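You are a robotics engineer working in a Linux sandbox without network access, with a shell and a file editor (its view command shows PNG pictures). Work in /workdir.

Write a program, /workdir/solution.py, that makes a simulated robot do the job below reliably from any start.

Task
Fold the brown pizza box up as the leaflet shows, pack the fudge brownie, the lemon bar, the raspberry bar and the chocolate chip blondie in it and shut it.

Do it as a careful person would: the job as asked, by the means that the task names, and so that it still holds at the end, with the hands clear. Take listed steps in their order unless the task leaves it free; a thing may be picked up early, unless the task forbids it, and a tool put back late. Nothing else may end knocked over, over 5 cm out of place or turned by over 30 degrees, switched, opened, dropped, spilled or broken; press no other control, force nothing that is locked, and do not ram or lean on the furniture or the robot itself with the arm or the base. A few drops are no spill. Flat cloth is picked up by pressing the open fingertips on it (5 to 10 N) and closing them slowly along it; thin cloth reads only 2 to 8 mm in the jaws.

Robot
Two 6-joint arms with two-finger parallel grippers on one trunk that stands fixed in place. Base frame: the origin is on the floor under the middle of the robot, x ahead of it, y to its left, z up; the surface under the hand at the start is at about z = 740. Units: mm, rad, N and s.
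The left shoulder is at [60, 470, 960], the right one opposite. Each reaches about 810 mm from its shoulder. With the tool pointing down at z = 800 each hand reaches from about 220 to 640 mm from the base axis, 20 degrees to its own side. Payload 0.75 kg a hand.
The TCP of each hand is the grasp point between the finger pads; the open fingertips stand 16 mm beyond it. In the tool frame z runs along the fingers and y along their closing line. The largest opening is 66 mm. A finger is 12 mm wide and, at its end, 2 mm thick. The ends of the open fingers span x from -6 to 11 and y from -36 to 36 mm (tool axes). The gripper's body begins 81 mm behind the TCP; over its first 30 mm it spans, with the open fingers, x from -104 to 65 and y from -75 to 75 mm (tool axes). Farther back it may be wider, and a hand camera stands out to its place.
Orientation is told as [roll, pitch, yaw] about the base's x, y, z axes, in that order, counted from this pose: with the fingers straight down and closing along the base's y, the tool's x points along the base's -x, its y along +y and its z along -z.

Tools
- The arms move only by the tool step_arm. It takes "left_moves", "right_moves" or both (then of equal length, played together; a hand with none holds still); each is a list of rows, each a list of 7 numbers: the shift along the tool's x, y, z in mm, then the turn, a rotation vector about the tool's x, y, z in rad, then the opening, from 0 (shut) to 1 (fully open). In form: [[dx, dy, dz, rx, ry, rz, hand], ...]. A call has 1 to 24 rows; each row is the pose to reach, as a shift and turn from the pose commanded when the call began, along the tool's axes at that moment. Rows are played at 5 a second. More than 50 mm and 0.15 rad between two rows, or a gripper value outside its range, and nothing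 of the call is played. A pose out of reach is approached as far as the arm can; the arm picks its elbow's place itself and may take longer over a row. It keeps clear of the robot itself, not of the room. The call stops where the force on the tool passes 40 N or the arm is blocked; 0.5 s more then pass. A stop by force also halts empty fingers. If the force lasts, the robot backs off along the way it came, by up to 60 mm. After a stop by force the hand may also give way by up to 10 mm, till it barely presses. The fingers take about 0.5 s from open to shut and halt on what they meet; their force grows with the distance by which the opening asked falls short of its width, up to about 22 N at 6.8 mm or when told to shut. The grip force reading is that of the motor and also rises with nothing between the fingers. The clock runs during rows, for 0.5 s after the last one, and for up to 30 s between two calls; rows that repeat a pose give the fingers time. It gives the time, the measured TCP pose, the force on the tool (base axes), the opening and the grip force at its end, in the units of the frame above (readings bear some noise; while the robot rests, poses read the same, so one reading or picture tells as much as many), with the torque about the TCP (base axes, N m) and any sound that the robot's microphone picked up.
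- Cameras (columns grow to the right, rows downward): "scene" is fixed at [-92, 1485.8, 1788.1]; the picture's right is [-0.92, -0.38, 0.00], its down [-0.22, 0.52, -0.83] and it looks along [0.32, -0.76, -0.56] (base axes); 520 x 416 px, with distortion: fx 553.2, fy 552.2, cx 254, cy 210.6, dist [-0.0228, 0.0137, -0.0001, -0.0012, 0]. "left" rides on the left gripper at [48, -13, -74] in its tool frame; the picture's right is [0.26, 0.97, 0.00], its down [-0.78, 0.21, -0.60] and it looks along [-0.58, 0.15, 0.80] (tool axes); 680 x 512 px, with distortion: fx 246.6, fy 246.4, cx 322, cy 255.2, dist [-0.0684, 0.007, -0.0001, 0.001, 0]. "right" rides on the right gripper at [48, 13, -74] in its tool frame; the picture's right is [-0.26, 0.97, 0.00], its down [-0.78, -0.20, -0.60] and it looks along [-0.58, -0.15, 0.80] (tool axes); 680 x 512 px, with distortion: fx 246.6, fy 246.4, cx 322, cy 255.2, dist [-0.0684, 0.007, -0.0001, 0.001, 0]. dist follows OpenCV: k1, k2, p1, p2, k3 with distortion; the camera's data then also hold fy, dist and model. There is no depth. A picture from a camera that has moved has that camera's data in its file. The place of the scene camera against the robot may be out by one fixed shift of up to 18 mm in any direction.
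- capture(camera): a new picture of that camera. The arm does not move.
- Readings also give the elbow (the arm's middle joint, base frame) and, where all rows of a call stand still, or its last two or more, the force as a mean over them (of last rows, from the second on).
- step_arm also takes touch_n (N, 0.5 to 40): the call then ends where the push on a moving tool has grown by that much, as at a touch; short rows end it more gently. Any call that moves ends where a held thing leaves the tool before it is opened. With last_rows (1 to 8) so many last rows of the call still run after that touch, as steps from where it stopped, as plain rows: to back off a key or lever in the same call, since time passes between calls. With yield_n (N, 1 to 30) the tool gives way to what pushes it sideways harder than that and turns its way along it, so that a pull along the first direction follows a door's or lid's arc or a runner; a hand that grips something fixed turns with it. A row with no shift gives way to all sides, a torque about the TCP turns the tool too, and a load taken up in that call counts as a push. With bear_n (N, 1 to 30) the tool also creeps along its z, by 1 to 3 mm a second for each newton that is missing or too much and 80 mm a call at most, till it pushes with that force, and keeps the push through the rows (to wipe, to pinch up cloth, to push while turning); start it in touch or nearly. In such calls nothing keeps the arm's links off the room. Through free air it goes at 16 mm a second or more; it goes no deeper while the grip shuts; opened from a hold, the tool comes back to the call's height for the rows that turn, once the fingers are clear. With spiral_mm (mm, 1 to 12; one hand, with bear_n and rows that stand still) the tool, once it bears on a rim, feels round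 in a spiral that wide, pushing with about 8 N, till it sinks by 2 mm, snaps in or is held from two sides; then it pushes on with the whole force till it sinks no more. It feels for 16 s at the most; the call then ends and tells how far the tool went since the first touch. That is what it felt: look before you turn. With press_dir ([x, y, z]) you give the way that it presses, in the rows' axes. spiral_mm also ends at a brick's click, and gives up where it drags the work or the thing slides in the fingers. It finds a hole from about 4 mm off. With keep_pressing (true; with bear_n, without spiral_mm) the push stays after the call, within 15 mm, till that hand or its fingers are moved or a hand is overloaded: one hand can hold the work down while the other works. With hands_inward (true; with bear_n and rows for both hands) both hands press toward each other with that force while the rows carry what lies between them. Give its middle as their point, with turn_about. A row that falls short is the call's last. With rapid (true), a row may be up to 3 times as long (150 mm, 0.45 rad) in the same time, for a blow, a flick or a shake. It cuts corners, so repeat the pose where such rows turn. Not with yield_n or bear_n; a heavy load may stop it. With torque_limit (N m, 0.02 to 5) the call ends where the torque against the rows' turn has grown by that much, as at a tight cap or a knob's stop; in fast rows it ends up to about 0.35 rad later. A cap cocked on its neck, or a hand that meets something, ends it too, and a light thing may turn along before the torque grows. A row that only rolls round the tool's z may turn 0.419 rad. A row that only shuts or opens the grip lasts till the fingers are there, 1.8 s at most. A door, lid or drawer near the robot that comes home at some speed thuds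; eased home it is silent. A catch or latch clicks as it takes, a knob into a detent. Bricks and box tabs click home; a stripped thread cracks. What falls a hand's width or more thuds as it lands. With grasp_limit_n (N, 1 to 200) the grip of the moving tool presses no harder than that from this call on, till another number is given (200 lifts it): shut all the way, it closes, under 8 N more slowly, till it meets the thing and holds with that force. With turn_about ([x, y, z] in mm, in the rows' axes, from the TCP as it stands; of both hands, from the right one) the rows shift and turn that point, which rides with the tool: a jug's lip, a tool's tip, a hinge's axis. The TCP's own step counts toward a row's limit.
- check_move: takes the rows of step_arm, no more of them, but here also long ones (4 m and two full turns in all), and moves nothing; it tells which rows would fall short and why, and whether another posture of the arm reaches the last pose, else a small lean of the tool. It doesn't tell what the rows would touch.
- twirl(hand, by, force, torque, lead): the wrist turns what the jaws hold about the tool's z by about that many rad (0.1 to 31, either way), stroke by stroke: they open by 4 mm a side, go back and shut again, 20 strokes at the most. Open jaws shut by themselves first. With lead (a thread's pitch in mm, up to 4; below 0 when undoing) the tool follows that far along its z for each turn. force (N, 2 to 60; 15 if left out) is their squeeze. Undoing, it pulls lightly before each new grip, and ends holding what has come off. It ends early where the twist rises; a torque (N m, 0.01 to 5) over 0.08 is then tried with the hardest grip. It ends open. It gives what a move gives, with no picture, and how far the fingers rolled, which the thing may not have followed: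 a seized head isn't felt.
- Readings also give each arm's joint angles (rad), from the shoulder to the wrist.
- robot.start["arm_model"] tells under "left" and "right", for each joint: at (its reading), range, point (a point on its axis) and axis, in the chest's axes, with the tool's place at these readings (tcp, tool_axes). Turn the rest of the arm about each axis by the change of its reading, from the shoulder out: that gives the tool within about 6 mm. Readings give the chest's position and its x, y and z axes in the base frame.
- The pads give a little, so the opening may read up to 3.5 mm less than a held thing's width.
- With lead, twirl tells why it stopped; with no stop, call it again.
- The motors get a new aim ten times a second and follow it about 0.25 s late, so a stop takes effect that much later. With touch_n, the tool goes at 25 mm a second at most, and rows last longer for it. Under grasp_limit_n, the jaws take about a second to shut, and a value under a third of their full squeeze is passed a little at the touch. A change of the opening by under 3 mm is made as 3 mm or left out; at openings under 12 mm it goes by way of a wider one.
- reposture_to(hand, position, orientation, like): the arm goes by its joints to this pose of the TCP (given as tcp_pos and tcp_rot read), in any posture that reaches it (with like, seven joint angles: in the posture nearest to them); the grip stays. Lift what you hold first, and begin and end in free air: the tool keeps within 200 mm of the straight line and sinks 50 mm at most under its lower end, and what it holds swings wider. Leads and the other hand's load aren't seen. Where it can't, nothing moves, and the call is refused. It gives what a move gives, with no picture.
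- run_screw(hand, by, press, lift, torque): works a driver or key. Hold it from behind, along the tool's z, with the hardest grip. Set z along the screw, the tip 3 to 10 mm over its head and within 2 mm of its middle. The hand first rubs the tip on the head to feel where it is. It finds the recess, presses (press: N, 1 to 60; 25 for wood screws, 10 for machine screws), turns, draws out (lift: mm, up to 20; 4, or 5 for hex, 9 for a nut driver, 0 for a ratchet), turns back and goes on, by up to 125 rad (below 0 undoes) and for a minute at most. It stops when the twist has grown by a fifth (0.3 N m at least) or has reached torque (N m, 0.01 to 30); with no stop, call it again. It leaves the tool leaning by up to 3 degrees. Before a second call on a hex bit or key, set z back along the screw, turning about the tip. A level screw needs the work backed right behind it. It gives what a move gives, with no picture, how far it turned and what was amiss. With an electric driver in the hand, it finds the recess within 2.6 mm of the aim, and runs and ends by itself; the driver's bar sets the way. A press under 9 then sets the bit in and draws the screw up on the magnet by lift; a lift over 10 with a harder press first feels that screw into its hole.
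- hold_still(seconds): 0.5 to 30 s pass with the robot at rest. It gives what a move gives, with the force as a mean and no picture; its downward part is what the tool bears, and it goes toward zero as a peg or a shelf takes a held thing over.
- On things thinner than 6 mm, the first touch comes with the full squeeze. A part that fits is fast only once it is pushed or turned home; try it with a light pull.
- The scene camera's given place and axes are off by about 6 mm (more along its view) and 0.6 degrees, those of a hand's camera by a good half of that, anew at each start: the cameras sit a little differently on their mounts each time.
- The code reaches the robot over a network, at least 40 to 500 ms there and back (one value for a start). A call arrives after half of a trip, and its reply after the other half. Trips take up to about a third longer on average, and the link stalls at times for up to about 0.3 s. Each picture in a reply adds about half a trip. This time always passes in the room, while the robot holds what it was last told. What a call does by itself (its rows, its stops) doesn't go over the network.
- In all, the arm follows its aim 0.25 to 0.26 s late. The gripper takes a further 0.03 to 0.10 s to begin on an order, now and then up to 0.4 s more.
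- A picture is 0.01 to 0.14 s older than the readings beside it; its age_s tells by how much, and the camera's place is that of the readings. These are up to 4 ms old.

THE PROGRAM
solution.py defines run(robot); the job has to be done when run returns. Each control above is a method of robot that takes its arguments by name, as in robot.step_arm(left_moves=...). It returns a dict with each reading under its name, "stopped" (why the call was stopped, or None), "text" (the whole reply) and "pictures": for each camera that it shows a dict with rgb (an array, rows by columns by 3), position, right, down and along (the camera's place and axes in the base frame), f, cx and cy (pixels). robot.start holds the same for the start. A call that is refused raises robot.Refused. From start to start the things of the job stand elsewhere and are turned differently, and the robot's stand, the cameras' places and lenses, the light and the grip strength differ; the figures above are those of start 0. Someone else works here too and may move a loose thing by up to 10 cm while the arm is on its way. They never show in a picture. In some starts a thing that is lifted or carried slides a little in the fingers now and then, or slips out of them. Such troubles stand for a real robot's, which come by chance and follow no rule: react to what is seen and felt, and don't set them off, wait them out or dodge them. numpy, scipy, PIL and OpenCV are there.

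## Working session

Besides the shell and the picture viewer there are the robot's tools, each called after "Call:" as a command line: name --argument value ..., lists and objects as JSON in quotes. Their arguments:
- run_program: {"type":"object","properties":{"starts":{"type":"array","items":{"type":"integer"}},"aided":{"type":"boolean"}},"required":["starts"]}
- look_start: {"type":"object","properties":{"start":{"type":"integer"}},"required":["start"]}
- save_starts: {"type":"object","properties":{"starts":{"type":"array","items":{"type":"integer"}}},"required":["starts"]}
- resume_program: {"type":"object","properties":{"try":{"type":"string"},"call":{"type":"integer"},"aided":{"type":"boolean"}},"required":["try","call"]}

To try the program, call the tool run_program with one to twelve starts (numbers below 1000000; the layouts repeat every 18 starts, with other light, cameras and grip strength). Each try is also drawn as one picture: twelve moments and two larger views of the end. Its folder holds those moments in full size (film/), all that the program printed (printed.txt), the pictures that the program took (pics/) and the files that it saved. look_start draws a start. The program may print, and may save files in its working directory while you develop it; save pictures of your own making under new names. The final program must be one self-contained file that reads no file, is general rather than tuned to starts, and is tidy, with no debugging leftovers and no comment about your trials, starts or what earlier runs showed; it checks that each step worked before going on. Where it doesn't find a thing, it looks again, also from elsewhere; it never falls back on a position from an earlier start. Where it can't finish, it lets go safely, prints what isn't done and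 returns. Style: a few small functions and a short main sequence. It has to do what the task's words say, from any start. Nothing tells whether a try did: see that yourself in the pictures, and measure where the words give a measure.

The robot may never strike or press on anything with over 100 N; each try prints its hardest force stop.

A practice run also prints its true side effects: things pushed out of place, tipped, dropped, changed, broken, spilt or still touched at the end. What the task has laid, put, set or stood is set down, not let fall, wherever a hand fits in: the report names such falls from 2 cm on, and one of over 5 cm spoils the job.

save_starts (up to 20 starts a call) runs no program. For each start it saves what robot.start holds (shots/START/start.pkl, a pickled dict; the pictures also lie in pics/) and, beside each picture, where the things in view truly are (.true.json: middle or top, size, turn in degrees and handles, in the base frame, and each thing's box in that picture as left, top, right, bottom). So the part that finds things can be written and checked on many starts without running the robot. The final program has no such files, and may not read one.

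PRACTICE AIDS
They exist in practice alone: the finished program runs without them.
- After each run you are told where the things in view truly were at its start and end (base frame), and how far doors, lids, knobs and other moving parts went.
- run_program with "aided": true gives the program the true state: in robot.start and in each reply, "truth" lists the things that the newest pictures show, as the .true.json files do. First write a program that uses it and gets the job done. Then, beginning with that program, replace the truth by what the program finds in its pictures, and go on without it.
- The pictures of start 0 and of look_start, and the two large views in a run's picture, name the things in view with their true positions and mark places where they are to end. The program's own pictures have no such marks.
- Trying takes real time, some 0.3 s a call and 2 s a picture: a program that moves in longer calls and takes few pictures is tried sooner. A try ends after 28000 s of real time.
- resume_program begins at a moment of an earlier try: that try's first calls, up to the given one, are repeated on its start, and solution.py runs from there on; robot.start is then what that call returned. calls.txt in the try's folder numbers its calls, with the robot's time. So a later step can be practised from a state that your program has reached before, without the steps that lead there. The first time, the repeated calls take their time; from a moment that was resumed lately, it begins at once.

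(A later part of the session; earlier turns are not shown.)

```bash
cd /workdir && cat src/lid.py src/job.py
```

```text
# ---------------------------------------------------------------- the back wall and the lid
PIN = leaning(70, 60)
PINNED = np.array([-91.4, -35, 54.5])
FRONT_TIP = (0, -30.5, TIP)


def lid_point(back, lid, along, flap=0, on_flap=0):
    """A point just off the outside of the lid, or of its flap, for these crease angles."""
    last = back + lid + flap
    return np.r_[0, along_chain(96.7, [(53, back), (along, back + lid), (on_flap, last), (1.5, last - 90)])]


def pitched(tilt):
    """Tool axes with the fingers one above the other, leaning toward the lid, or the front for a tilt below 0."""
    return axes([0, sin(tilt), -cos(tilt)], Y)


def lid_needs(left, right):
    return [(right, PINNED, PIN[:, 2]), (right, (0, -76, 52), pitched(52)[:, 2]), (right, (0, -88, 72), pitched(66)[:, 2]),
            (left, (-30, 240, 20), -Z), (left, (40, -40, 10), -Z)]


def pin_wall(right, box):
    """Hold the box down by the top of its left wall, with the side of the shut fingers."""
    def over(height):
        return box.base @ at(PINNED + height * Z, PIN, (15, 0, 0))

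    right.go(right.T, 0)
    right.travel(over(70) @ pose(-40 * Z))
    right.go(over(8), step=14)
    right.go(over(0), step=3)
    for weight in (8, 15, 18):
        right.press([(over(-1), 0)] * 3, -weight * Z, (15, 0, 0))
    trace(right, 'pin')  #D


def lift_by_wing(left, box):
    """Lift the lid by its left wing, which breaks the back crease."""
    def holding(back, height=0):
        point = along_chain(96.7, [(143, back), (29, back + 90)])
        return box.base @ at([-83, *point] + height * Z, turn(X, back / 2) @ turn(Y, 5) @ axes(-Z, X), (0, 0, 8))

    left.go(left.T, 40)
    left.travel(holding(0, 80))
    left.go(holding(0), step=12)
    left.go(holding(0), 0, rest=6, grasp_limit_n=8)
    left.follow([(holding(back), 0) for back in steps(0, 72, 18)])
    trace(left, 'lifted')  #D
    left.robot.hold_still(seconds=10)
    left.follow([(holding(back), 0) for back in steps(72, 36, 9)])
    left.go(left.T, 26, rest=2)
    left.go(left.T @ pose(-80 * Z), step=14)
    box.expect('back', 22, 12)
    box.expect('lid', 0, 3)


def push_lid(left, box):
    """Push the lid's far edge over till the back wall stands and the lid's crease gives."""
    def behind(back, lid):
        edge = lid_point(back, lid, 183)
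        return box.base @ at(edge + (0, max(9, 2.5 - 22 * cos(back + lid) / sin(back + lid)), -22), pitched(0))

    def sweep(*keys):
        for start, end in zip(keys, keys[1:]):
            left.follow([(behind(*key), 0) for key in steps(start, end, 14)])
            trace(left, f'b{end[0]}')  #D

    first = box['back'], box['lid']
    ready = pose(45 * box.base[:3, 1]) @ behind(*first)
    left.rise(TABLE + 300 - left.T[2, 3], 0, 40)
    left.travel(pose((TABLE + 300 - ready[2, 3]) * Z) @ ready)
    left.go(ready)
    sweep(first, (60, 4), (90, 10), (90, 38))
    left.robot.hold_still(seconds=10)
    sweep((90, 38), (80, 15), (32, 10))
    left.rise(150)
    box.expect('back', 42, 10)
    box.expect('lid', 17, 8)


def raise_lid(left, right, box):
    """Fold the back wall and the lid up as far as they stay by themselves."""
    for _ in range(3):
        make_room(left, box, lid_needs(left, right))
        look(left, box, [-40, 120, 0], -X, 150)
        pin_wall(right, box)
        if box['back'] < 15:
            lift_by_wing(left, box)
            look(left, box, [0, 130, 0], -X, 230)
        if box['back'] > 15:
            push_lid(left, box)
        let_up(right)
        watch(right, box)
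        look(left, box, [0, 0, 0], -Y, 240)
        if box['back'] > 29:
            return
    raise Trouble('the back wall does not stay up')


def astride(box, back, lid):
    """The left jaws over the lid's crease, one fingertip on the lid and the other behind the back wall."""
    tilt = np.interp(back + lid, (60, 118, 140, 156, 170, 180), (58, 50, 44, 36, 27, 22))
    return box.base @ at(lid_point(back, lid, 50), pitched(-tilt), FRONT_TIP), 57


def prongs(box, y, z, before=44, below=53):
    """The right jaws from the front, the upper fingertip at (y, z) and the lower one so far before and below it."""
    tilt, gap = heading((before, below)), np.hypot(before, below) - 3
    return box.base @ at([0, y, z], pitched(tilt), (2, gap / 2 + 3, TIP)), gap


def poke(box, y, z):
    """The shut right fingers from the front."""
    return box.base @ at([0, y, z], pitched(52)), 0


def steer(paths):
    """Play the hands' paths pose by pose, and keep them at their true heights under load."""
    for poses in zip(*paths.values()):
        play({arm: [goal] * 2 for arm, goal in zip(paths, poses)})
        for arm in paths:
            arm.trim_height()
        trace(arm, 's')  #D


def likeliest(views, box, states):
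    """Of these angles for back wall, lid and flap, take those that best explain where the pictures show card."""
    def cover(state):
        for name, angle in zip(('back', 'lid', 'flap'), state):
            box.expect(name, angle, 7)
        frames = BLANK.frames(box.base, box.angles)
        return sum(view.cover(frames) * norm(view.T[:3, 3] - box.base[:3, 3]) ** 2 for view in views)

    print('   ', sorted([(round(cover(s) / 1e7), s) for s in states], reverse=True)[:7])  #D
    best = max(states, key=cover)
    cover(best)
    return best


def tip_lid(left, right, box):
    """Tip the lid most of the way over with the left hand, while the right one keeps the box from sliding."""
    right.travel(poke(box, -150, 110)[0])
    right.go(*poke(box, -125, 42))
    right.go(*poke(box, -101, 42), step=8)
    away, first = box.base[:3, 1], (box['back'], box['lid'])
    start, gap = astride(box, *first)
    left.rise(TABLE + 320 - left.T[2, 3], gap, 40)
    left.travel(pose(box.point(0, 330, 320), start[:3, :3]))
    left.go(pose(100 * away + 70 * Z) @ start, step=30)
    left.go(pose(15 * away) @ start, step=14)
    keys = [first, *[(back, max(lid, first[1])) for back, lid in ((70, 22), (90, 28), (90, 55))]]
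    for start, end in zip(keys, keys[1:]):
        left.follow([astride(box, *key) for key in steps(start, end, 8)])
    box.expect('back', 46, 12)
    box.expect('lid', 24, 12)


def bend_flap(left, right, box, slope, lead):
    """Catch the flap with the upper right fingertip, and bend it in till the lower one meets the front wall.
    The left hand backs the box, and holds the lid down by so many degrees more than usual."""
    def on_flap(lid, flap=slope):
        return lid_point(90, lid, 182, flap, 31)[1:]

    def squeeze(force):
        left.load(-force * box.base[:3, 1] - 4 * Z, FRONT_TIP)
        right.load(force * box.base[:3, 1])

    squeeze(0)
    steer({left: [astride(box, 90, lid + lead) for lid in (57, 59, 60, 60)]})
    if left.force[2] > 15:
        raise Trouble('a wing has come down on a side wall')
    right.go(*poke(box, -100, 42), step=8)
    trace(left, 'tipped')  #D
    right.go(*poke(box, -150, 60), step=14)
    right.go(*prongs(box, *on_flap(48) + (-70, 10)))
    right.go(*prongs(box, *on_flap(48)), step=14)
    right.follow([prongs(box, *on_flap(lid)) for lid in steps(48, 67, 10)])
    trace(right, 'caught')  #D
    squeeze(4)
    steer({right: [prongs(box, *on_flap(67.5, flap), *apart) for flap, *apart in steps((slope, 44, 53), (85, 21, 54), 4)],
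           left: [astride(box, 90, lid + lead) for lid in steps(59, 63, 4)]})
    trace(right, 'bent')  #D
    for y, force, lid in ((-80, 7, 64), (-77, 10, 65.5), (-76, 13, 66)):
        squeeze(force)
        steer({right: [prongs(box, y, 95, 21, 56)], left: [astride(box, 90, lid + lead)]})
    trace(right, 'in')  #D


def tuck_flap(left, right, box):
    """Bend the flap in, try again where the fingertip has slipped over its crease or its edge, and take it down inside."""
    slope, lead = np.clip(box['flap'], 45, 66), 0
    for tries_left in (2, 1, 0):
        bend_flap(left, right, box, slope, lead)
        lid = likeliest([right.view()], box, [(90, lid, flap) for lid in range(54, 82) for flap in (55, 105)])[1]
        if 63 < lid < 75 or not tries_left:
            break
        lead += np.clip(67 - lid, -5, 6)
        left.load(-4 * Z, FRONT_TIP)
        right.load()
        right.go(*prongs(box, -165, 100, 30, 50), step=10)
        right.go(*poke(box, -150, 45))
    keys = steps((67, -76, 95, 21), (81, -80.5, 60, 16.5), 6)
    steer({right: [prongs(box, y, z, before, z - 40) for _, y, z, before in keys],
           left: [astride(box, 90, lid + lead) for lid, *_ in keys]})
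    trace(right, 'down')  #D
    left.load(-4 * Z, FRONT_TIP)
    right.load()
    play({right: [prongs(box, y, z, 16.5, 22) for y, z in steps((-82, 62), (-110, 71), 7)],
          left: [astride(box, 90, lid + lead) for lid in steps(81, 84, 7)]})
    trace(right, 'off')  #D
    right.go(*prongs(box, -165, 80, 30, 30), step=14)


def press_lid(left, right, box):
    """Press the lid's front home and hold it there till the creases have set."""
    right.go(*poke(box, -135, 125))
    right.go(*poke(box, -72, 110))
    right.go(*poke(box, -72, 56), step=6)
    right.press([poke(box, -72, 51)] * 3, -3 * Z)
    trace(right, 'press')  #D
    right.robot.hold_still(seconds=25)
    left.load()
    left.go(left.T @ pose(-50 * Z), 66, step=6)
    left.rise(190)
    right.load()
    right.go(*poke(box, -72, 64), step=2)
    trace(right, 'eased')  #D
    right.go(*poke(box, -150, 160))


def is_shut(left, right, box):
    """Whether the lid stays down when left alone."""
    watch(right, box)
    left.robot.hold_still(seconds=10)
    for name, angle, spread in (('back', 85, 12), ('lid', 80, 30), ('flap', 80, 15)):
        box.expect(name, angle, spread)
    look(left, box, [0, -30, 0], -Y, 275)
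    shut, ajar = (90, 91, 87), (88, 80, 90)
    sprung = [(back, lid, flap) for back in range(40, 91, 10) for lid in range(40, 81, 8) for flap in (10, 35, 60)]
    return likeliest([left.view(), right.view()], box, [shut, ajar] + sprung) == shut


def close_box(left, right, box):
    """Shut the lid, and see that it stays shut with its flap inside."""
    for _ in range(3):
        make_room(left, box, lid_needs(left, right)[1:])
        take_wall(left, box, -1)
        watch(right, box)
        look(left, box, [0, -30, 0], -Y, 275)
        mark('ready')  #D
        tip_lid(left, right, box)
        tuck_flap(left, right, box)
        press_lid(left, right, box)
        if is_shut(left, right, box):
            return
    raise Trouble('the lid does not stay shut')


def fold_lid_flaps(left, right, box):
    """Crease the lid's wings and flap while it still lies flat; the flap less, so that it will wedge the lid shut."""
    for side in ('right', 'left'):
        crease(left, box, side + ' wing', 45, 88, 162)
    crease(left, box, 'flap', 46, 48, 118)


# ---------------------------------------------------------------- the job
def find_box(left, right, box):
    box.room = Room(survey((left, right), box), box)
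    gauge(box)  #D
    watch(right, box)


JOB = [('find the box', find_box), ('fold up the sides', fold_sides), ('turn in the ears', fold_ears),
       ('crease the front', crease_front), ('lock the front wall', lock_front),
       ('fold in the wings and the flap', fold_lid_flaps), ('raise the back wall', raise_lid),
       ('pack the bars', pack_bars), ('shut the lid', close_box)]


def stand_clear(left, right, box):
    """Let go, and take both hands up and away from the box."""
    for arm in (left, right):
        arm.q = arm.q_read
        with suppress(Trouble, arm.robot.Refused):
            arm.load()
            arm.go(arm.T, 66, rest=2, grasp_limit_n=200)
            arm.rise(max(TABLE + 280 - arm.T[2, 3], 0))
    with suppress(Trouble, right.robot.Refused):
        watch(right, box)


def attempt(step, left, right, box):
    """Do a step, and start it afresh if it goes wrong. Tells whether it is done."""
    for _ in range(3):
        try:
            step(left, right, box)
            mark(step.__name__)  #D
            return True
        except (Trouble, left.robot.Refused) as trouble:
            flush()  #D
            print(f'Trouble: {trouble}.')
            stand_clear(left, right, box)
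            if S.setdefault('troubles', []).append(1) or len(S['troubles']) >= PATIENCE: break  #D
    return False


def run(robot):
    left, right, box = Arm(robot, 'left'), Arm(robot, 'right'), Box()
    left.other, right.other = right, left
    for done, (_, step) in enumerate(JOB):
        if not attempt(step, left, right, box):
            print('Not done:', ', '.join(name for name, _ in JOB[done:]))
            return
    print('The box is folded, packed and shut.')
```

```bash
cd /workdir && cat src/arm.py src/dev.py; cat lg.sh
```

```text
# ---------------------------------------------------------------- the arms
JOINTS = [0, 1, 3, 4, 5, 6]
# Likely size of an arm's errors: base (6), joint zeros (6), link lengths (15), camera mount (6).
ARM_ERROR = np.r_[[3.8] * 3, [0.33] * 3, 0.45, 0.35, 0.25, 1.5, 1.6, 1.9, [0.4] * 15, [2.8] * 3, [0.25] * 3]


class Chain:
    """An arm's kinematics, with given errors."""

    def __init__(self, model, chest, error=np.zeros(33)):
        base = pose(chest) @ nudged(error[:6])
        shifts = np.cumsum(np.r_[0, 0, 0, error[12:27]].reshape(6, 3), 0)
        self.axis = unit(np.array(model['axis'])[JOINTS]) @ base[:3, :3].T
        self.point = xf(base, np.array(model['point'])[JOINTS] + shifts)
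        self.zero = np.array(model['at'])[JOINTS] - np.radians(error[6:12])
        self.limits = np.array(model['range'])[JOINTS].T
        self.home = base @ pose(model['tcp'] + shifts[-1], nearest_rotation(np.array(model['tool_axes']).T))
        self.camera_error = nudged(error[27:])

    def links(self, q):
        """The tool's pose, and each joint's axis with a point on it."""
        turns = Rot.from_rotvec(self.axis * (q - self.zero)[:, None]).as_matrix()
        R, t, lines = np.eye(3), np.zeros(3), []
        for axis, point, turned in zip(self.axis, self.point, turns):
            lines.append((R @ axis, R @ point + t))
            t, R = t + R @ (point - turned @ point), R @ turned
        return (pose(t, R) @ self.home, *np.swapaxes(lines, 0, 1))

    def tool(self, q):
        return self.links(q)[0]

    def torques(self, q, force, point):
        """Joint torques (N m) to hold the arm up, and to exert a force at a point of the tool."""
        T, axis, on = self.links(q)
        masses = [(on[2], 2), (on[4], 5), (xf(T, -120 * Z), 6)]
        weight = sum((axis * np.cross(p - on, -9.81 * Z)).sum(1) * (np.arange(6) < n) for p, n in masses)
        return weight / 1000, (axis * np.cross(xf(T, point) - on, force)).sum(1) / 1000

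    def solve(self, T, q):
        """The joint angles for a pose, starting from q; None if it is out of reach."""
        for _ in range(40):
            now, axis, on = self.links(q)
            miss = np.r_[T[:3, 3] - now[:3, 3], 200 * rotvec(T[:3, :3] @ now[:3, :3].T)]
            if norm(miss) < 0.02:
                break
            J = np.c_[np.cross(axis, now[:3, 3] - on), 200 * axis].T
            step = np.linalg.solve(J.T @ J + 4 * np.eye(6), J.T @ miss)
            q = np.clip(q + step * min(1, 0.4 / abs(step).max()), *self.limits)
        return q if norm(miss) < 0.5 else None


class Arm:
    """Moves one hand to true poses, leading the command by what friction, weight and load take."""

    def __init__(self, robot, hand):
        self.robot, self.hand, self.other, self.clicks = robot, hand, None, 0
        self.model = robot.start['arm_model'][hand], robot.start['chest position']
        self.told = self.true = Chain(*self.model)
        self.mount = inv(self.told.home) @ camera_pose(robot.start['pictures'][hand])
        self.note(robot.start)
        self.q, self.lean, self.opening = self.q_read, np.zeros(6), self.gap
        self.force_asked, self.force_point, self.force_trim, self.height_trim = np.zeros(3), np.zeros(3), 0, 0
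        self.command = self.aim()

    def note(self, reply):
        def read(name):
            return np.array(reply[f'{self.hand}_{name}'])

        self.reading = pose(read('tcp_pos'), Rot.from_euler('xyz', read('tcp_rot')).as_matrix() @ DOWN)
        joints = read('joint angles')[JOINTS]
        solved = self.told.solve(self.reading, joints)
        self.q_read = joints if solved is None else solved
        self.force, self.moment = read('contact_force'), read('moment')
        self.gap, self.squeeze = float(read('finger_gap')), float(read('grasp_force'))
        self.clicks += reply.get('text', '').count('click')

    @property
    def T(self):
        return self.true.tool(self.q)

    def away(self, point):
        """The heading from the shoulder to a point."""
        return heading(point - self.true.point[1])

    def strain(self, tips, pointing):
        """How awkward it is to have the fingertips there: too far out, too near in, or the wrist too straight."""
        wrist = tips - 216 * pointing - self.true.point[1]
        out = norm(wrist[:, :2], axis=1)
        slope = np.arctan2(wrist[:, 2], out) - np.arccos(np.minimum(norm(wrist, axis=1) / 606, 1))
        forearm = np.c_[wrist[:, :2] * (np.cos(slope) / out)[:, None], np.sin(slope)]
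        bend = np.degrees(np.arccos(np.clip((forearm * pointing).sum(1), -1, 1)))
        far = np.hypot(out - 302, wrist[:, 2] - 47) - 268
        near = np.maximum(310 - norm((tips - self.true.point[1])[:, :2], axis=1), 280 - tips[:, 0])
        near = np.maximum(near, 270 - tips[:, 0] + 216 * pointing[:, 0] * (pointing[:, 2] > -0.6))
        return (np.array([far / 8, near / 10, (26 - bend) / 5]).clip(0) ** 2).sum(0)

    def aim(self, pushing=True):
        weight, load = self.told.torques(self.q, self.force_asked * pushing, self.force_point)
        friction = [3, 7.7, 5, 3.3, 4.5, 3.5] + abs(weight - load) * [0, 1.1, 0.7, 0, 0, 0]
        lead = [0, -2.2, -0.6, 0, 0, 0] - weight * [0, 2, 1.1, 10, 5.7, 0] + load * [5, 5.6, 3, 11, 7, 30]
        return pose(self.height_trim * pushing * Z) @ self.told.tool(self.q + (lead + self.lean * friction) / 1000)

    def halt(self):
        """Take it that the robot now holds the hand where it is, with no push."""
        self.q, self.lean = self.q_read, np.zeros(6)
        self.command = self.aim(pushing=False)

    def line(self, T, opening=None, step=20):
        """A straight path from where the hand is, as (pose, opening in mm) for each row."""
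        start, opening = self.T, self.opening if opening is None else opening
        move = offset(inv(start) @ T)
        rows = int(max(norm(move[:3]) / step, norm(move[3:]) / 7)) + 1
        return [(between(start, T, (i + 1) / rows), opening) for i in range(rows)]

    def joints_for(self, poses):
        """The joint angles for poses in a row; None if one is out of reach."""
        joints = [self.q]
        for T in poses:
            joints.append(self.true.solve(T, joints[-1]))
            if joints[-1] is None:
                return None
        return joints[1:]

    def commands(self, path):
        joints, commands, last = self.joints_for([T for T, _ in path]), [], self.command
        if not joints:
            raise Trouble(f'the {self.hand} hand cannot reach {path[-1][0][:3, 3].round()}')
        for q, (_, opening) in zip(joints, path):
            self.lean, self.q, self.opening = np.clip(self.lean + (q - self.q) / 0.002, -1, 1), q, opening
            aim = self.aim()
            move = offset(inv(last) @ aim)
            rows = int(max(norm(move[:3]) / 48, norm(move[3:]) / 8.3)) + 1
            commands += [(between(last, aim, (i + 1) / rows), opening) for i in range(rows)]
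            last = aim
        return commands

    def rows(self, commands):
        moves = [(inv(self.command) @ T, opening) for T, opening in commands]
        self.command = commands[-1][0]
        return [np.r_[T[:3, 3], rotvec(T[:3, :3]), np.clip(opening / 66, 0, 1)].tolist() for T, opening in moves]

    def follow(self, path, **options):
        return play({self: path}, **options)

    def go(self, T, opening=None, step=20, rest=0, **options):
        path = self.line(T, opening, step)
        return self.follow(path + path[-1:] * rest, **options)

    def load(self, force=(0, 0, 0), point=(0, 0, TIP)):
        """From the next move on, exert this force at this point of the tool."""
        self.force_asked, self.force_point = np.array(force, float), point
        self.force_trim *= any(force)
        self.height_trim *= any(force)

    def trim_height(self):
        """From the next move on, make up for the height by which the hand was off in the last one."""
        off = xf(self.T, self.force_point)[2] - xf(self.true.tool(self.q_read), self.force_point)[2]
        self.height_trim = np.clip(self.height_trim + 0.6 * off, -14, 14)

    def press(self, path, force, point=(0, 0, TIP), **options):
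        """Follow a path while pushing; the downward push is trimmed by what is felt."""
        self.load(force + self.force_trim * Z, point)
        reply = self.follow(path, **options)
        if not reply['stopped']:
            self.force_trim += np.clip(0.7 * (force[2] + self.force[2]), -5, 5)
        return reply

    def posture(self, T):
        """The joint angles with the least twisted wrist for a pose; None if it is out of reach."""
        swing = np.radians(self.away(T[:3, 3])) * self.true.axis[0, 2]
        seeds = [np.array([swing, 0.5, 1, roll, bend, -roll]) for roll in (0, -1.2, 1.2) for bend in (0.8, -0.6)]
        found = [q for q in (self.true.solve(T, seed) for seed in [self.q] + seeds) if q is not None]
        return min(found, key=lambda q: abs(q[3]) + abs(q[5]) + 0.1 * abs(q - self.q).sum(), default=None)

    def travel(self, T, tries=3):
        """Go by the joints through free air; this also puts the robot's aim in step with ours."""
        q, before = self.posture(T), (self.lean, self.q, self.command)
        if q is None or not tries:
            raise Trouble(f'the {self.hand} hand cannot reach {T[:3, 3].round()}')
        self.load()
        self.lean, self.q = np.clip(self.lean + (q - self.q) / 0.002, -1, 1), q
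        self.command = self.aim()
        angles = Rot.from_matrix(self.command[:3, :3] @ DOWN).as_euler('xyz')
        try:
            take_in([self], self.robot.reposture_to(hand=self.hand, position=self.command[:3, 3].tolist(),
                                                    orientation=angles.tolist(), like=np.insert(q, 2, 0).tolist()))
        except self.robot.Refused:
            print('   refused travel', self.hand, T[:3, 3])  #D
            self.lean, self.q, self.command = before
            self.rise(35)
            self.travel(T, tries - 1)

    def drawn_in(self, T):
        """The pose, shifted level toward the shoulder if it is too far out for its height."""
        wrist = xf(T, -200 * Z) - self.true.point[1]
        spare = np.sqrt(592 ** 2 - wrist[2] ** 2) / norm(wrist[:2]) - 1
        return pose(min(spare, 0) * wrist * (1, 1, 0)) @ T

    def rise(self, height=75, opening=None, step=14):
        self.load()
        self.go(self.drawn_in(pose(height * Z) @ self.T), opening, step)

    def view(self):
        """A picture from this hand, placed by the arm's true kinematics."""
        view = View(self.robot.capture(camera=self.hand)['pictures'][self.hand], self.hand)
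        told = pose(self.reading[:3, 3], view.T[:3, :3] @ self.mount[:3, :3].T)
        q = self.told.solve(told, self.q_read)
        view.q = self.q_read if q is None else q
        view.T = self.camera(self.true, view.q)
        return view

    def camera(self, chain, q):
        return chain.tool(q) @ self.mount @ chain.camera_error


def take_in(moved, reply):
    """Note a reply's readings; a stop leaves both arms aiming at where they are."""
    for arm in (moved[0], moved[0].other):
        arm.note(reply)
        if reply['stopped'] or f'{arm.hand} hand out of reach' in reply['text']:
            meant = arm.q
            arm.halt()
            arm.q = arm.q if arm in moved else meant
    extras(reply)  #D


def play(paths, **options):
    """Play the arms' paths together, up to a stop."""
    commands = {arm: arm.commands(path) for arm, path in paths.items()}
    count = max(map(len, commands.values()))
    for first in range(0, count, 24):
        rows = {f'{arm.hand}_moves': arm.rows((list_ + list_[-1:] * count)[first:min(first + 24, count)])
                for arm, list_ in commands.items()}
        reply = next(iter(paths)).robot.step_arm(**rows, **options)
        take_in(list(paths), reply)
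        if reply['stopped']:
            break
    return reply


import pickle, base64, time
np.set_printoptions(precision=1, suppress=True, linewidth=220)
import builtins
LOG = open('log.txt', 'w')
def print(*a): builtins.print(*a, file=LOG, flush=True)
TRUTH = {}; CALLS = 0; S = {}; CLOCK = [0]; TR = []; OUT = []
TN = {'front wall': 'front', 'wall top': 'top', 'inner wall': 'inner', 'back wall': 'back', 'lid': 'lid', 'lid flap': 'flap', 'left side': 'left', 'right side': 'right'}
class Counted:
    def __init__(s, r): s._r = r; s.start = r.start; s.Refused = r.Refused
    def __getattr__(s, n):
        f = getattr(s._r, n)
        def g(**k):
            global CALLS
            r = f(**k); CALLS += 1; CLOCK[0] = r.get('time_s', CLOCK[0])
            for t in r.get('truth', []):
                m = t['name'].replace('brown pizza box', '').strip() or 'box'; TRUTH[TN.get(m, m.replace('lid wing', 'wing'))] = t
            return r
        return g
def short(n): return ''.join(w[0] for w in n.split()) if ' ' in n else n[:2]
def extras(r):
    e = [l for l in r['text'].split('\n') if not l.startswith(('left_', 'right_', 'time_s', 'chest', 'left joints', 'right joints', 'stops so far', 'hardest press')) and l]
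    if e: flush(); print('   !', CALLS, str(e).replace('the commanded pose is now the measured one', '').replace('(the readings are from after the stop)', '').replace('approached as far as the arm can', '')[:200])
    if 'out of reach' in r['text']:
        OUT.append(1)
        if len(OUT) > 12: raise Trouble('too many out of reach')
def tangles(): return {n: t['now'] for n, t in TRUTH.items() if 'now' in t}
def flush():
    if TR: print('    ', ' '.join(TR)); TR.clear()
def trace(arm, tag):
    a = tangles(); old = S.get('ta', {}); S['ta'] = a
    b = TRUTH.get('box'); p = np.r_[b['centre'][:2], b['yaw'], b['tilt']] if b else np.zeros(4); o = S.get('tp', p); S['tp'] = p
    if norm(p - o) > 3: tag += '<' + ','.join(f'{v:.0f}' for v in p - o) + '>'
    TR.append(f"{tag}[g{arm.gap:.0f} F{arm.force[2]:.0f} " + ','.join(f'{short(n)}{v:.0f}' for n, v in a.items() if abs(v - old.get(n, 0)) > 1.5) + ']')
def compare(box, views, tag=''):
    flush(); b = TRUTH.get('box'); a = tangles(); S['ta'] = a
    if b: S['tp'] = np.r_[b['centre'][:2], b['yaw'], b['tilt']]
    S['looks'] = S.get('looks', 0) + 1
    pickle.dump(dict(calls=CALLS, T=[(v.camera, v.T) for v in views], before=getattr(box, 'before', None), after=(box.base, box.angles, box.spread), truth=(b, a), gauge=S.get('gauge')), open(f'look_{CALLS:04d}.pkl', 'wb'))
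    err = ''
    if b:
        G = S.get('gauge', np.eye(4)) @ box.base; err = f"err {G[:2, 3] - b['centre'][:2]} {heading(G[:3, 0]) - b['yaw']:.1f}" + (f" TILT{b['tilt']}" if b['tilt'] else '')
    print(f'{CALLS} {CLOCK[0]:.0f}s {tag}', box.base[:2, 3].round().astype(int), f'{box.yaw:.0f} sh{box.share:.2f}{box.alt}', err,
          ' '.join(f"{short(n)}{v:.0f}" + (f'({a[n]:.0f})' if n in a and abs(a[n] - v) > 2.5 else '') for n, v in zip(BLANK.names, box.angles) if (abs(v) > 2 or abs(a.get(n, 0)) > 2) and (box.spread[BLANK.names.index(n)] > 0.3 or abs(a.get(n, v) - v) > 4)))
def gauge(box):
    b = TRUTH.get('box')
    if b: S['gauge'] = on_table(*b['centre'][:2], b['yaw']) @ inv(box.base); print('gauge', offset(inv(box.base) @ S['gauge'] @ box.base))
def mark(name):
    flush()
    st = dict(calls=CALLS, S=S, TRUTH=TRUTH, box={**box.__dict__, 'room': box.room and box.room.__dict__}, arms=[{k: (v.__dict__ if isinstance(v, Chain) else v) for k, v in a.__dict__.items() if k not in ('robot', 'other')} for a in (L, R)])
    pickle.dump(st, open(f'state_{name}.pkl', 'wb')); print('== mark', name, CALLS, f'{CLOCK[0]:.0f}s')
def run(robot):
    global CALLS, L, R, box
    robot = Counted(robot); box = Box()
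    if RESUME:
        st = pickle.loads(base64.b64decode(RESUME)); CALLS = st['calls']; S.update(st['S']); TRUTH.update(st['TRUTH']); box.__dict__.update(st['box']); A = []
        if box.room: d = box.room; box.room = Room.__new__(Room); box.room.__dict__.update(d)
        for d in st['arms']:
            a = Arm.__new__(Arm); a.clicks = a.height_trim = 0; a.__dict__.update(d); a.robot = robot; A.append(a)
            for k in ('told', 'true'): c = Chain.__new__(Chain); c.__dict__.update(d[k]); setattr(a, k, c)
        L, R = A
    else: L, R = Arm(robot, 'left'), Arm(robot, 'right')
    L.other, R.other = R, L
    try: main()
    except Trouble as t: flush(); print('TROUBLE', t)
    flush()
def bar_seen(name, middle, yaw, rough, share):
    t = TRUTH.get(name); G = S.get('gauge', np.eye(4)); p = xf(G, middle)
    TR.append(f"{name.split()[-2][:3]}({middle[0]:.0f},{middle[1]:.0f},{yaw:.0f} {rough:.2f}/{share:.2f}" + (f" e{p[0] - t['centre'][0]:.0f},{p[1] - t['centre'][1]:.0f},{(yaw - t['yaw']) % 180 - 90:.0f} z{t['centre'][2]:.0f})" if t else ')'))
#!/bin/bash
# lg.sh RUN FROM TO [width]
f=$(find runs/$1* -name log.txt | head -1)
awk "/$2/{p=1} p{print} /$3/{if(p&&n++>=0&&\$0!~/$2/)exit}" $f | sed -E 's/ (l|r)(f|b)e-?[0-9]+(\([-0-9]+\))?//g; s/stopped in row//; s/the force on the tool passed its limit//; s/the held thing left the tool/HELD/' | cut -c1-${4:-420}
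```

```bash
cd /workdir && cut -c1-260 runs/129_start27/log.txt | head -60
```

```text
misfit [3.9 2.8 1.7 3.5 3.7 2.2 1.6 1.5 1.3 1.7 1.9]
gauge [-1.4  2.1  0.   0.   0.   0.5]
== mark find_box 43 49s
46 53s  [460 212] 9 sh0.89 err [-0.   0.5] -0.1 
     a8[g60 F26 le13] a24[g59 F26 le32]
   ! 79 ['stopped in row 6 (left hand): the held thing left the tool; ']
     a46<5,0,0,0>[g43 F-1 le19] f46[g31 F22 ] f46[g18 F23 ] f46[g7 F23 ]
   ! 84 ['stopped in row 2 (left hand): the force on the tool passed its limit at 40 N ; ']
89 109s LOST [463 212] 9 sh0.11>0.11>0.11 err [26.6  3.2] -1.1 TILT60 le55(19)
92 112s LOST [463 212] 9 sh0.02>0.02>0.02 err [30.6  5.2] -1.1 TILT66 le55(19)
95 115s LOST [463 212] 9 sh0.23>0.23>0.23 err [32.6  3.2] -2.1 TILT66 le55(19)
Trouble: the box is not where it can be seen.
104 126s LOST [463 212] 9 sh0.09>0.09>0.09 err [32.6  3.2] -1.1 TILT65 le55(19)
107 130s LOST [463 212] 9 sh0.09>0.09>0.09 err [31.6  4.2] -3.1 TILT65 le55(19)
110 133s LOST [463 212] 9 sh0.22>0.22>0.22 err [31.6  4.2] -2.1 TILT65 le55(19)
Trouble: the box is not where it can be seen.
```

View /workdir/runs/129_start27/film.png

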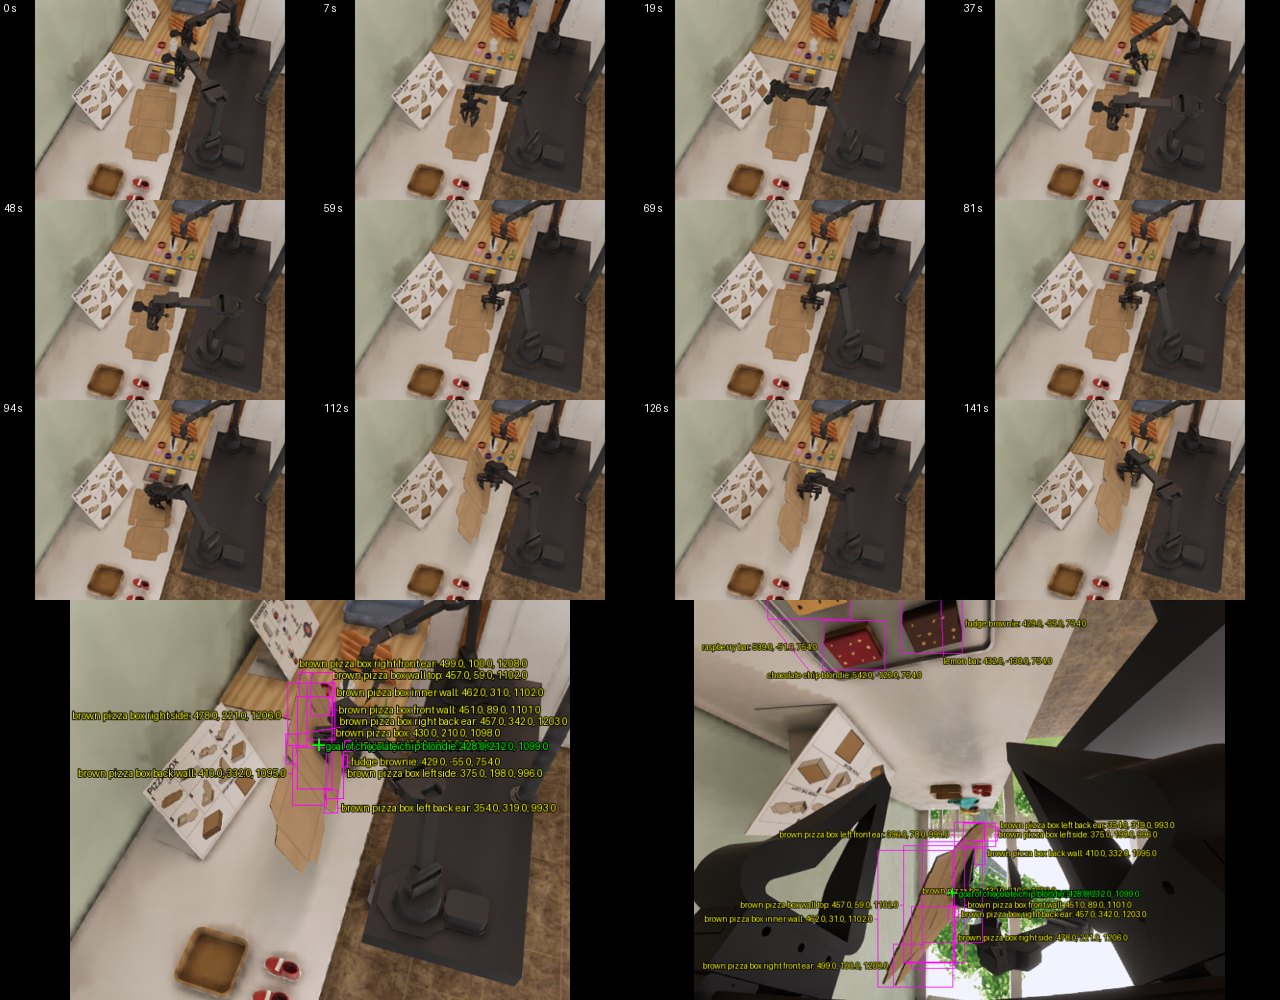

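```bash
cd /workdir && sed -n 74,88p runs/129_start27/calls.txt | cut -c1-330; echo; grep -h -A1 "held thing left" runs/129_start*/log.txt | grep -v "^--" | sed -E "s/\['stopped in row//; s/the held thing left the tool; '\]/HELD/" | cut -c1-150 | head -70
```

```text
74 88.1 s step_arm
75 88.9 s step_arm
76 89.8 s step_arm
77 91.7 s step_arm
78 94.1 s step_arm
79 96.1 s step_arm
80 97.9 s step_arm
81 99.8 s step_arm
82 102.1 s step_arm
83 103.2 s hold_still
84 104.1 s step_arm
85 105.1 s step_arm
86 107.0 s step_arm
87 109.0 s step_arm
88 109.1 s capture

   ! 249  6 (left hand): HELD
     f46[g6 F8 le133]
   ! 670  3 (left hand): HELD
     N30[g0 F2 to33,in123]
   ! 671  10 (left hand): HELD
     z15[g18 F0 to46,in121]
   ! 672  2 (left hand): HELD
     N30[g0 F1 to48] z15[g10 F4 to56]
   ! 674  4 (left hand): HELD
     N33[g0 F1 to62,in118,ba-2] N34[g0 F31 ] N34[g0 F34 ]
   ! 221  7 (left hand): HELD
     a46[g32 F6 le106] f46[g25 F25 le114] f46[g15 F21 le126] f46[g8 F22 lfe-9,le139,lbe-9]
   ! 1310  7 (left hand): HELD
     a38<1,3,0,0>[g40 F4 lfe92,fr90,in75,ri77,rfe91] f38[g40 F35 lfe90]
   ! 1384  2 (left hand): HELD
     N30[g0 F2 to45,in123,ba-0] z15[g11 F4 to53]
   ! 1386  4 (left hand): HELD
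     N33[g0 F1 to69,in111]
   ! 1478  6 (left hand): HELD
     f46[g8 F7 rw147]
   ! 1608  6 (left hand): HELD
Trouble: the left hand cannot reach [488. 378. 756.].
   ! 586  7 (left hand): HELD
     a38<1,6,0,0>[g40 F7 fr86,le77,ri77,lfe89,in77,rfe89] f38[g39 F39 ] f38[g39 F33 ] f38[g39 F28 ]
   ! 658  1 (left hand): HELD
     N30<0,-3,-1,-2>[g0 F-0 in127,ba0] z15[g17 F5 to43,in125]
   ! 660  4 (left hand): HELD
     N30[g0 F3 to54,in117]
   ! 661  9 (left hand): HELD
     z15<-3,3,0,0>[g9 F0 to58,in121] N33[g0 F25 to65,in114]
   ! 752  6 (left hand): HELD
     f46[g12 F9 rw136]
   ! 1254  6 (left hand): HELD
     carry[g28 F-2 ]
   ! 647  1 (left hand): HELD
     N6<-3,17,1,0>[g0 F7 fr73,to7,in111,rfe88,lfe88] N13[g0 F14 ] N20[g0 F18 ] out<-3,2,1,0>[g66 F-2 ] z54[g57 F4 ] N24[g0 F25 ] z49[g48 F20 ]
   ! 701  8 (left hand): HELD
     a38[g48 F5 fr91,to8,rfe95,lfe95] N6<-4,17,0,0>[g0 F7 fr71,in111,rfe88,lfe88] N13[g0 F14 ] N20[g0 F20 ] out[g66 F-1 ] z54[g57 F1 ] N24[g0 F26 ] z4
   ! 771  3 (left hand): HELD
     N13[g0 F5 ] N20[g0 F17 to8,in97] out[g66 F-1 ] z54[g57 F1 ] N24[g0 F27 fr90,in102] z49[g48 F2 in105] z40[g42 F2 in114] N28[g0 F31 to13,in112] z30
   ! 785  10 (left hand): HELD
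     z15<2,-3,-1,1>[g17 F1 to49,in120] N30[g0 F26 to52,in117]
   ! 787  7 (left hand): HELD
     z15<-3,0,1,2>[g9 F2 to64] N33[g0 F34 to70,in108] N34[g0 F34 ] N34[g0 F36 ] z15[g14 F-4 ] N34[g0 F33 ] N14[g0 F12 ] z15[g10 F-0 in110]
   ! 795  1 (left hand): HELD
     N33[g0 F2 to71,in109]
   ! 797  3 (left hand): HELD
     N20[g0 F5 ] N27[g0 F28 ] N27[g0 F28 to83,in97]
   ! 997  6 (left hand): HELD
     f46[g12 F6 lw137]
   ! 252  6 (left hand): HELD
     f46[g5 F4 ri130]
   ! 677  1 (left hand): HELD
     N30[g0 F2 to30,in127]
   ! 678  8 (left hand): HELD
     z15[g15 F-0 to48,in123] N30[g0 F27 to52,in121,ba-2]
   ! 680  6 (left hand): HELD
     z15<-2,1,2,1>[g9 F3 to67,in113] N33[g0 F28 to70,in110,ba-1]
   ! 224  7 (left hand): HELD
     a46[g34 F8 le103] f46[g25 F25 le107] f46[g14 F22 le121] f46[g4 F25 le134]
   ! 296  5 (left hand): HELD
     in<-9,3,2,0>[g4 F1 lfe141,le72] e85<-4,2,0,0>[g46 F19 lfe84] e120[g60 F20 ]
   ! 645  3 (left hand): HELD
     N13[g0 F2 to5] N20[g0 F19 in100] out[g66 F-2 ] z54[g57 F1 in103] N24[g0 F25 ] z49[g48 F1 in113] z40[g42 F2 in120] N28[g0 F29 ] z30[g37 F2 in131] 
   ! 658  3 (left hand): HELD
     N30[g0 F1 to29,in128] z15[g17 F5 to44,in124]
   ! 660  4 (left hand): HELD
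     N30[g0 F4 to52,in119]
   ! 661  4 (left hand): HELD
     z15[g12 F0 to55,in121] N33[g0 F25 to59,in118]
```

```bash
cd /workdir && ./lg.sh 129_start20 "mark fold_ears" "zzzz" 330 | head -150
```

```text
== mark fold_ears 374 793s
   plan 1.7 219.3 [390. 140.] -30 -1
377 799s  [430 153] 23 sh0.91 err [0.2 1.2] -0.5 le74 ri73
     wall<-34,-12,-53,0>[g2 F-2 le92]
388 819s  [396 141] -29 sh0.86 err [-0.3 -0.3] 0.5 le90 ri74
391 825s  [396 142] -29 sh0.88 err [-0.   0.8] 0.6 le89 ri74
     a8[g61 F26 to7,in7] a24[g60 F26 to15,in19] a46<3,6,0,0>[g56 F25 to9,in51] f46[g55 F18 ]
434 892s  [399 142] -29 sh0.85 err [-0.9  1.1] 0.6 to4(0) in20(24) le89 ri74
     a8[g55 F25 to2,in36] a24[g52 F27 to6,in54] a36[g40 F19 in81] f46[g6 F19 to5,in143]
464 967s  [402 146] -29 sh0.93 err [-0.1  1.6] 0.5 to4 in73(76) le89 ri74
     f35[g31 F21 to8,in135]
488 1028s  [397 142] -29 sh0.94 err [-0.8  1.5] -0.4 to4 in75(77) le89 ri74
491 1032s  [397 141] -28 sh0.92 err [-0.6  0.3] -0.3 to3 in76 le89 ri74
     a8<13,27,-1,0>[g43 F25 to3,in94] a24[g41 F30 in106] a46[g40 F22 in118] f46[g38 F16 in120]
535 1099s  [411 170] -28 sh0.90 err [-1.3  0.1] 0.8 to4(1) in75 le89 ri73
     a8<19,20,-2,0>[g44 F25 to4,in94] a24[g41 F26 in107] a46[g40 F23 in118] f46[g38 F15 in122]
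580 1169s  [418 165] -30 sh0.93 err [-0.4  1.2] 0.5 to4(1) in75 le89 ri74
     a8<13,23,0,0>[g42 F26 to3,in90] a24[g41 F21 in104] a46[g40 F26 in117] f46[g38 F18 in119]
624 1238s  [416 170] -31 sh0.90 err [-1.   0.9] 0.5 to4(1) in75 le89 ri73
     a8<12,22,0,0>[g44 F28 to5,in95] a24[g41 F23 in108] a46[g39 F24 in120] f46[g37 F19 in122]
669 1309s  [413 167] -31 sh0.88 err [-1.4  0.8] 0.6 to4(1) in75 le89 ri74
     a8<14,24,0,0>[g42 F28 to5,in94] a24[g40 F17 in107] a46[g40 F26 in118] f46[g37 F18 in120]
714 1380s  [414 167] -30 sh0.90 err [-0.6  0.6] -0.2 to4(1) in75(77) le89 ri74
     a8<12,21,-1,0>[g43 F25 to5,in96] a24[g40 F27 in108] a46[g39 F25 in120] f46[g37 F18 in123]
759 1450s  [413 168] -31 sh0.88 err [-1.2  0.6] 0.7 to4(1) in75(77) le89 ri74
     a8<15,24,0,0>[g43 F24 in88] a24[g41 F28 in102] a46[g41 F24 in116] f46[g39 F20 in118]
804 1522s  [417 169] -30 sh0.91 err [-0.5  0.7] -0.2 to4(1) in75(77) le89 ri74
     a8<14,24,-1,0>[g42 F25 to3,in91] a24[g42 F21 in102] a46[g40 F26 in116] f46[g38 F18 in118]
848 1593s  [416 170] -30 sh0.90 err [-0.4  1.2] -0.2 to4(1) in74(77) le89 ri74
     a8<13,22,-1,0>[g43 F25 to4,in94] a24[g42 F14 in106] a46[g40 F24 in118] f46[g38 F18 in122]
893 1668s  [414 167] -30 sh0.88 err [-0.7  0.6] -0.2 to4(1) in75 le89 ri74
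     a8<14,26,0,0>[g42 F27 to3,in91] a24[g41 F18 in104] a46[g38 F27 in118] f46[g37 F15 in121]
938 1738s  [413 170] -30 sh0.88 err [-1.8  0.8] 0.1 to4(1) in75(77) le89 ri73
     a8<13,21,-1,0>[g43 F23 to4,in93] a24[g41 F22 in106] a46[g40 F26 in118] f46[g38 F18 in120]
983 1809s  [414 168] -30 sh0.88 err [-0.6  1.4] 0.2 to4(1) in75 le89 ri74
     a8<15,25,0,0>[g42 F23 to4,in93] a24[g42 F19 in102] a46[g40 F28 in117] f46[g38 F18 in119]
1028 1881s  [414 168] -30 sh0.91 err [-1.6  0.5] 0.6 to4(1) in75(77) le89 ri74
     a8<13,24,0,0>[g42 F22 to3,in92] a24[g41 F19 in104] a46[g39 F25 in118] f46[g38 F15 ]
1073 1956s  [413 168] -30 sh0.88 err [-1.6  0.8] 0.5 to4(1) in74(77) le89 ri74
     a8<13,23,0,0>[g44 F24 to5,in94] a24[g42 F18 in107] a46[g40 F27 in119] f46[g38 F18 in123]
1119 2029s  [413 167] -30 sh0.89 err [-1.4  1.5] 0.4 to4(1) in76 le89 ri73
     a8<14,25,0,0>[g43 F23 to3,in92] a24[g41 F24 in105] a46[g40 F24 in118] f46[g38 F17 in120]
1164 2099s  [414 169] -30 sh0.86 err [-0.8  1. ] 0.4 to4(1) in75(77) le89 ri74
     a8<16,26,0,0>[g42 F23 to3,in93] a24[g41 F23 in106] a46[g39 F25 in118] f46[g37 F20 in122]
Trouble: the front crease does not stay folded.
1215 2181s  [415 170] -30 sh0.62>0.81 err [0.2 0.8] 0.2 to4(1) in74(77) le88 ri75
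     f35[g31 F22 to8,in135]
1239 2245s  [400 146] -30 sh0.67>0.87 err [-0.5  2. ] 0.5 to4(1) in75(78) le89 ri75
1242 2250s  [400 144] -30 sh0.87 err [-0.6  0.5] 0.7 to4 in76 le89 ri75
     a8<3,7,1,0>[g62 F26 fr11,in88] a24[g61 F26 fr28] a46<2,7,-1,0>[g59 F26 fr49] f46[g59 F17 ]
1286 2317s  [406 157] -29 sh0.87 err [-1.   0.7] 0.1 fr24 to4 in75(78) le88 ri74
     a8[g63 F27 fr37] a24[g59 F23 fr58]
   ! 1310 [' 7 (left hand): HELD; ']
     a38<1,3,0,0>[g40 F4,fr90,in75,ri77,rfe91] f38[g40 F35]
   ! 1312 [' 2 (left hand):  at 40 N ; ']
     f38[g40 F4 ] f38[g40 F27 ]
1321 2400s  [406 153] -29 sh0.80 err [0.4 1.5] -0.1 fr51 to4 in72 le85 ri78
== mark crease_front 1321 2400s
   plan 1.1 215.3 [350. 160.] 5 1
1324 2407s  [406 154] -29 sh0.87 err [0.  1.9] -0.0 fr51 to3 in72(75) le87 ri77
     wall<-58,7,33,0>[g2 F0 ri92,rfe89]
1335 2426s  [348 161] 4 sh0.79 err [-0.3  1.6] 0.1 fr49 to3 in72(75) le87 ri91
1338 2431s  [348 161] 4 sh0.93 err [0.3 1.7] 0.1 fr50 to3 in72(75) le85 ri92
     wall<4,0,0,0>[g2 F2,le92]
== mark square 1345 2445s
1348 2448s  [352 160] 4 sh0.93 err [-0.2  1.2] 0.5 fr50 to3 in73 le89 ri91
     a30[g65 F18 fr66] a38[g48 F12,fr90] N6[g0 F6 to4,in97] N13[g0 F14 to7] N20[g0 F18 ] out<-3,2,2,0>[g66 F-2 ] z54[g57 F2 ] N24[g0 F26 in101] z49[g48 F2 in104] z40[g42 F1 in116] N28[g0 F29 ] z30[g38 F2 in129] z20[g24 F7 to21,in135] N30[g0 F27 to22] z15[g17 F5 to40,in127]
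   ! 1384 [' 2 (left hand): HELD; ']
     N30[g0 F2 to45,in123,ba-0] z15[g11 F4 to53]
   ! 1386 [' 4 (left hand): HELD; ']
     N33[g0 F1 to69,in111]
   ! 1387 ['heard: click, click']
     N34[g0 F32 to81,in99,ba-3] N20[g0 F21 ] N27[g0 F27 ] N27[g0 F29 ]
1399 2539s  [350 157] 5 sh0.77 err [2.  0.3] -0.4 fr90 to93(78) in94(102) le88 ri93
== mark lock_front 1399 2539s
   plan 0.7 4.3 [360.  90.] 20 1
1402 2545s  [348 156] 5 sh0.82 err [-0.1 -0.9] -0.3 to90(78) in90(102)
     wall<13,-66,14,0>[g2 F-0 ]
1413 2563s  [360  91] 20 sh0.95 err [-0.3 -0.2] -0.1 to90(78) in90(102) ri90
1416 2567s  [361  91] 20 sh0.94 err [0.3 0.4] -0.1 to90(78) in90(102) ri92
     a8[g56 F27 rw14] a24<-4,-2,0,0>[g54 F22 rw35] a46<-4,-1,1,0>[g49 F28 rw62] f46[g49 F14 ]
1457 2636s  [357  88] 20 sh0.91 err [-1.   0.1] -0.1 to90(78) in90(102) ri91 rw29
     a8[g55 F26 rw48] a24[g38 F12 rw88]
   ! 1478 [' 6 (left hand): HELD; ']
     f46[g8 F7 rw147]
1485 2684s  [355  87] 20 sh0.95 err [-0.4 -0.4] 0.2 to90(78) in90(102) ri91 rw82
     f40[g15 F18 rw160]
1506 2741s  [355  87] 20 sh0.90 err [-0.2  0.9] 0.3 to90(78) in90(102) ri91 rw90(97)
   plan 1.2 543.6 [430. 140.] -15 1
1509 2746s  [354  87] 20 sh0.94 err [-0.5  0.9] 0.5 to90(77) in90(102) ri91 rw95
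     wall<76,53,-35,0>[g2 F0 ]
1520 2765s  [430 140] -15 sh0.87 err [-0.5  0.2] 0.4 to90(77) in90(102) ri90 rw96
1525 2774s  [431 139] -15 sh0.86 err [-0.2 -0.3] 0.7 to90(77) in90(102) ri91 rw96
     a8[g54 F29 lw15] a24<5,-1,0,0>[g52 F26 lw36] a46<4,-2,0,0>[g48 F27 lw62] f46[g48 F20 ]
1565 2842s  [437 138] -15 sh0.87 err [-0.1  0.3] 0.5 to90(77) in90(102) lw27(31) ri91 rw96
     a8[g55 F26 lw48] a24[g43 F24 lw81] f46<18,-9,-3,0>[g41 F32 lw61]
   ! 1589 [' 2 (left hand):  at 49 N ; ']
1594 2893s  [461 133] -18 sh0.90 err [-0.3  1.5] 0.4 to90(77) in90(102) lw42 ri89 rw96
   ! 1608 [' 6 (left hand): HELD; ']
Trouble: the left hand cannot reach [488. 378. 756.].
```

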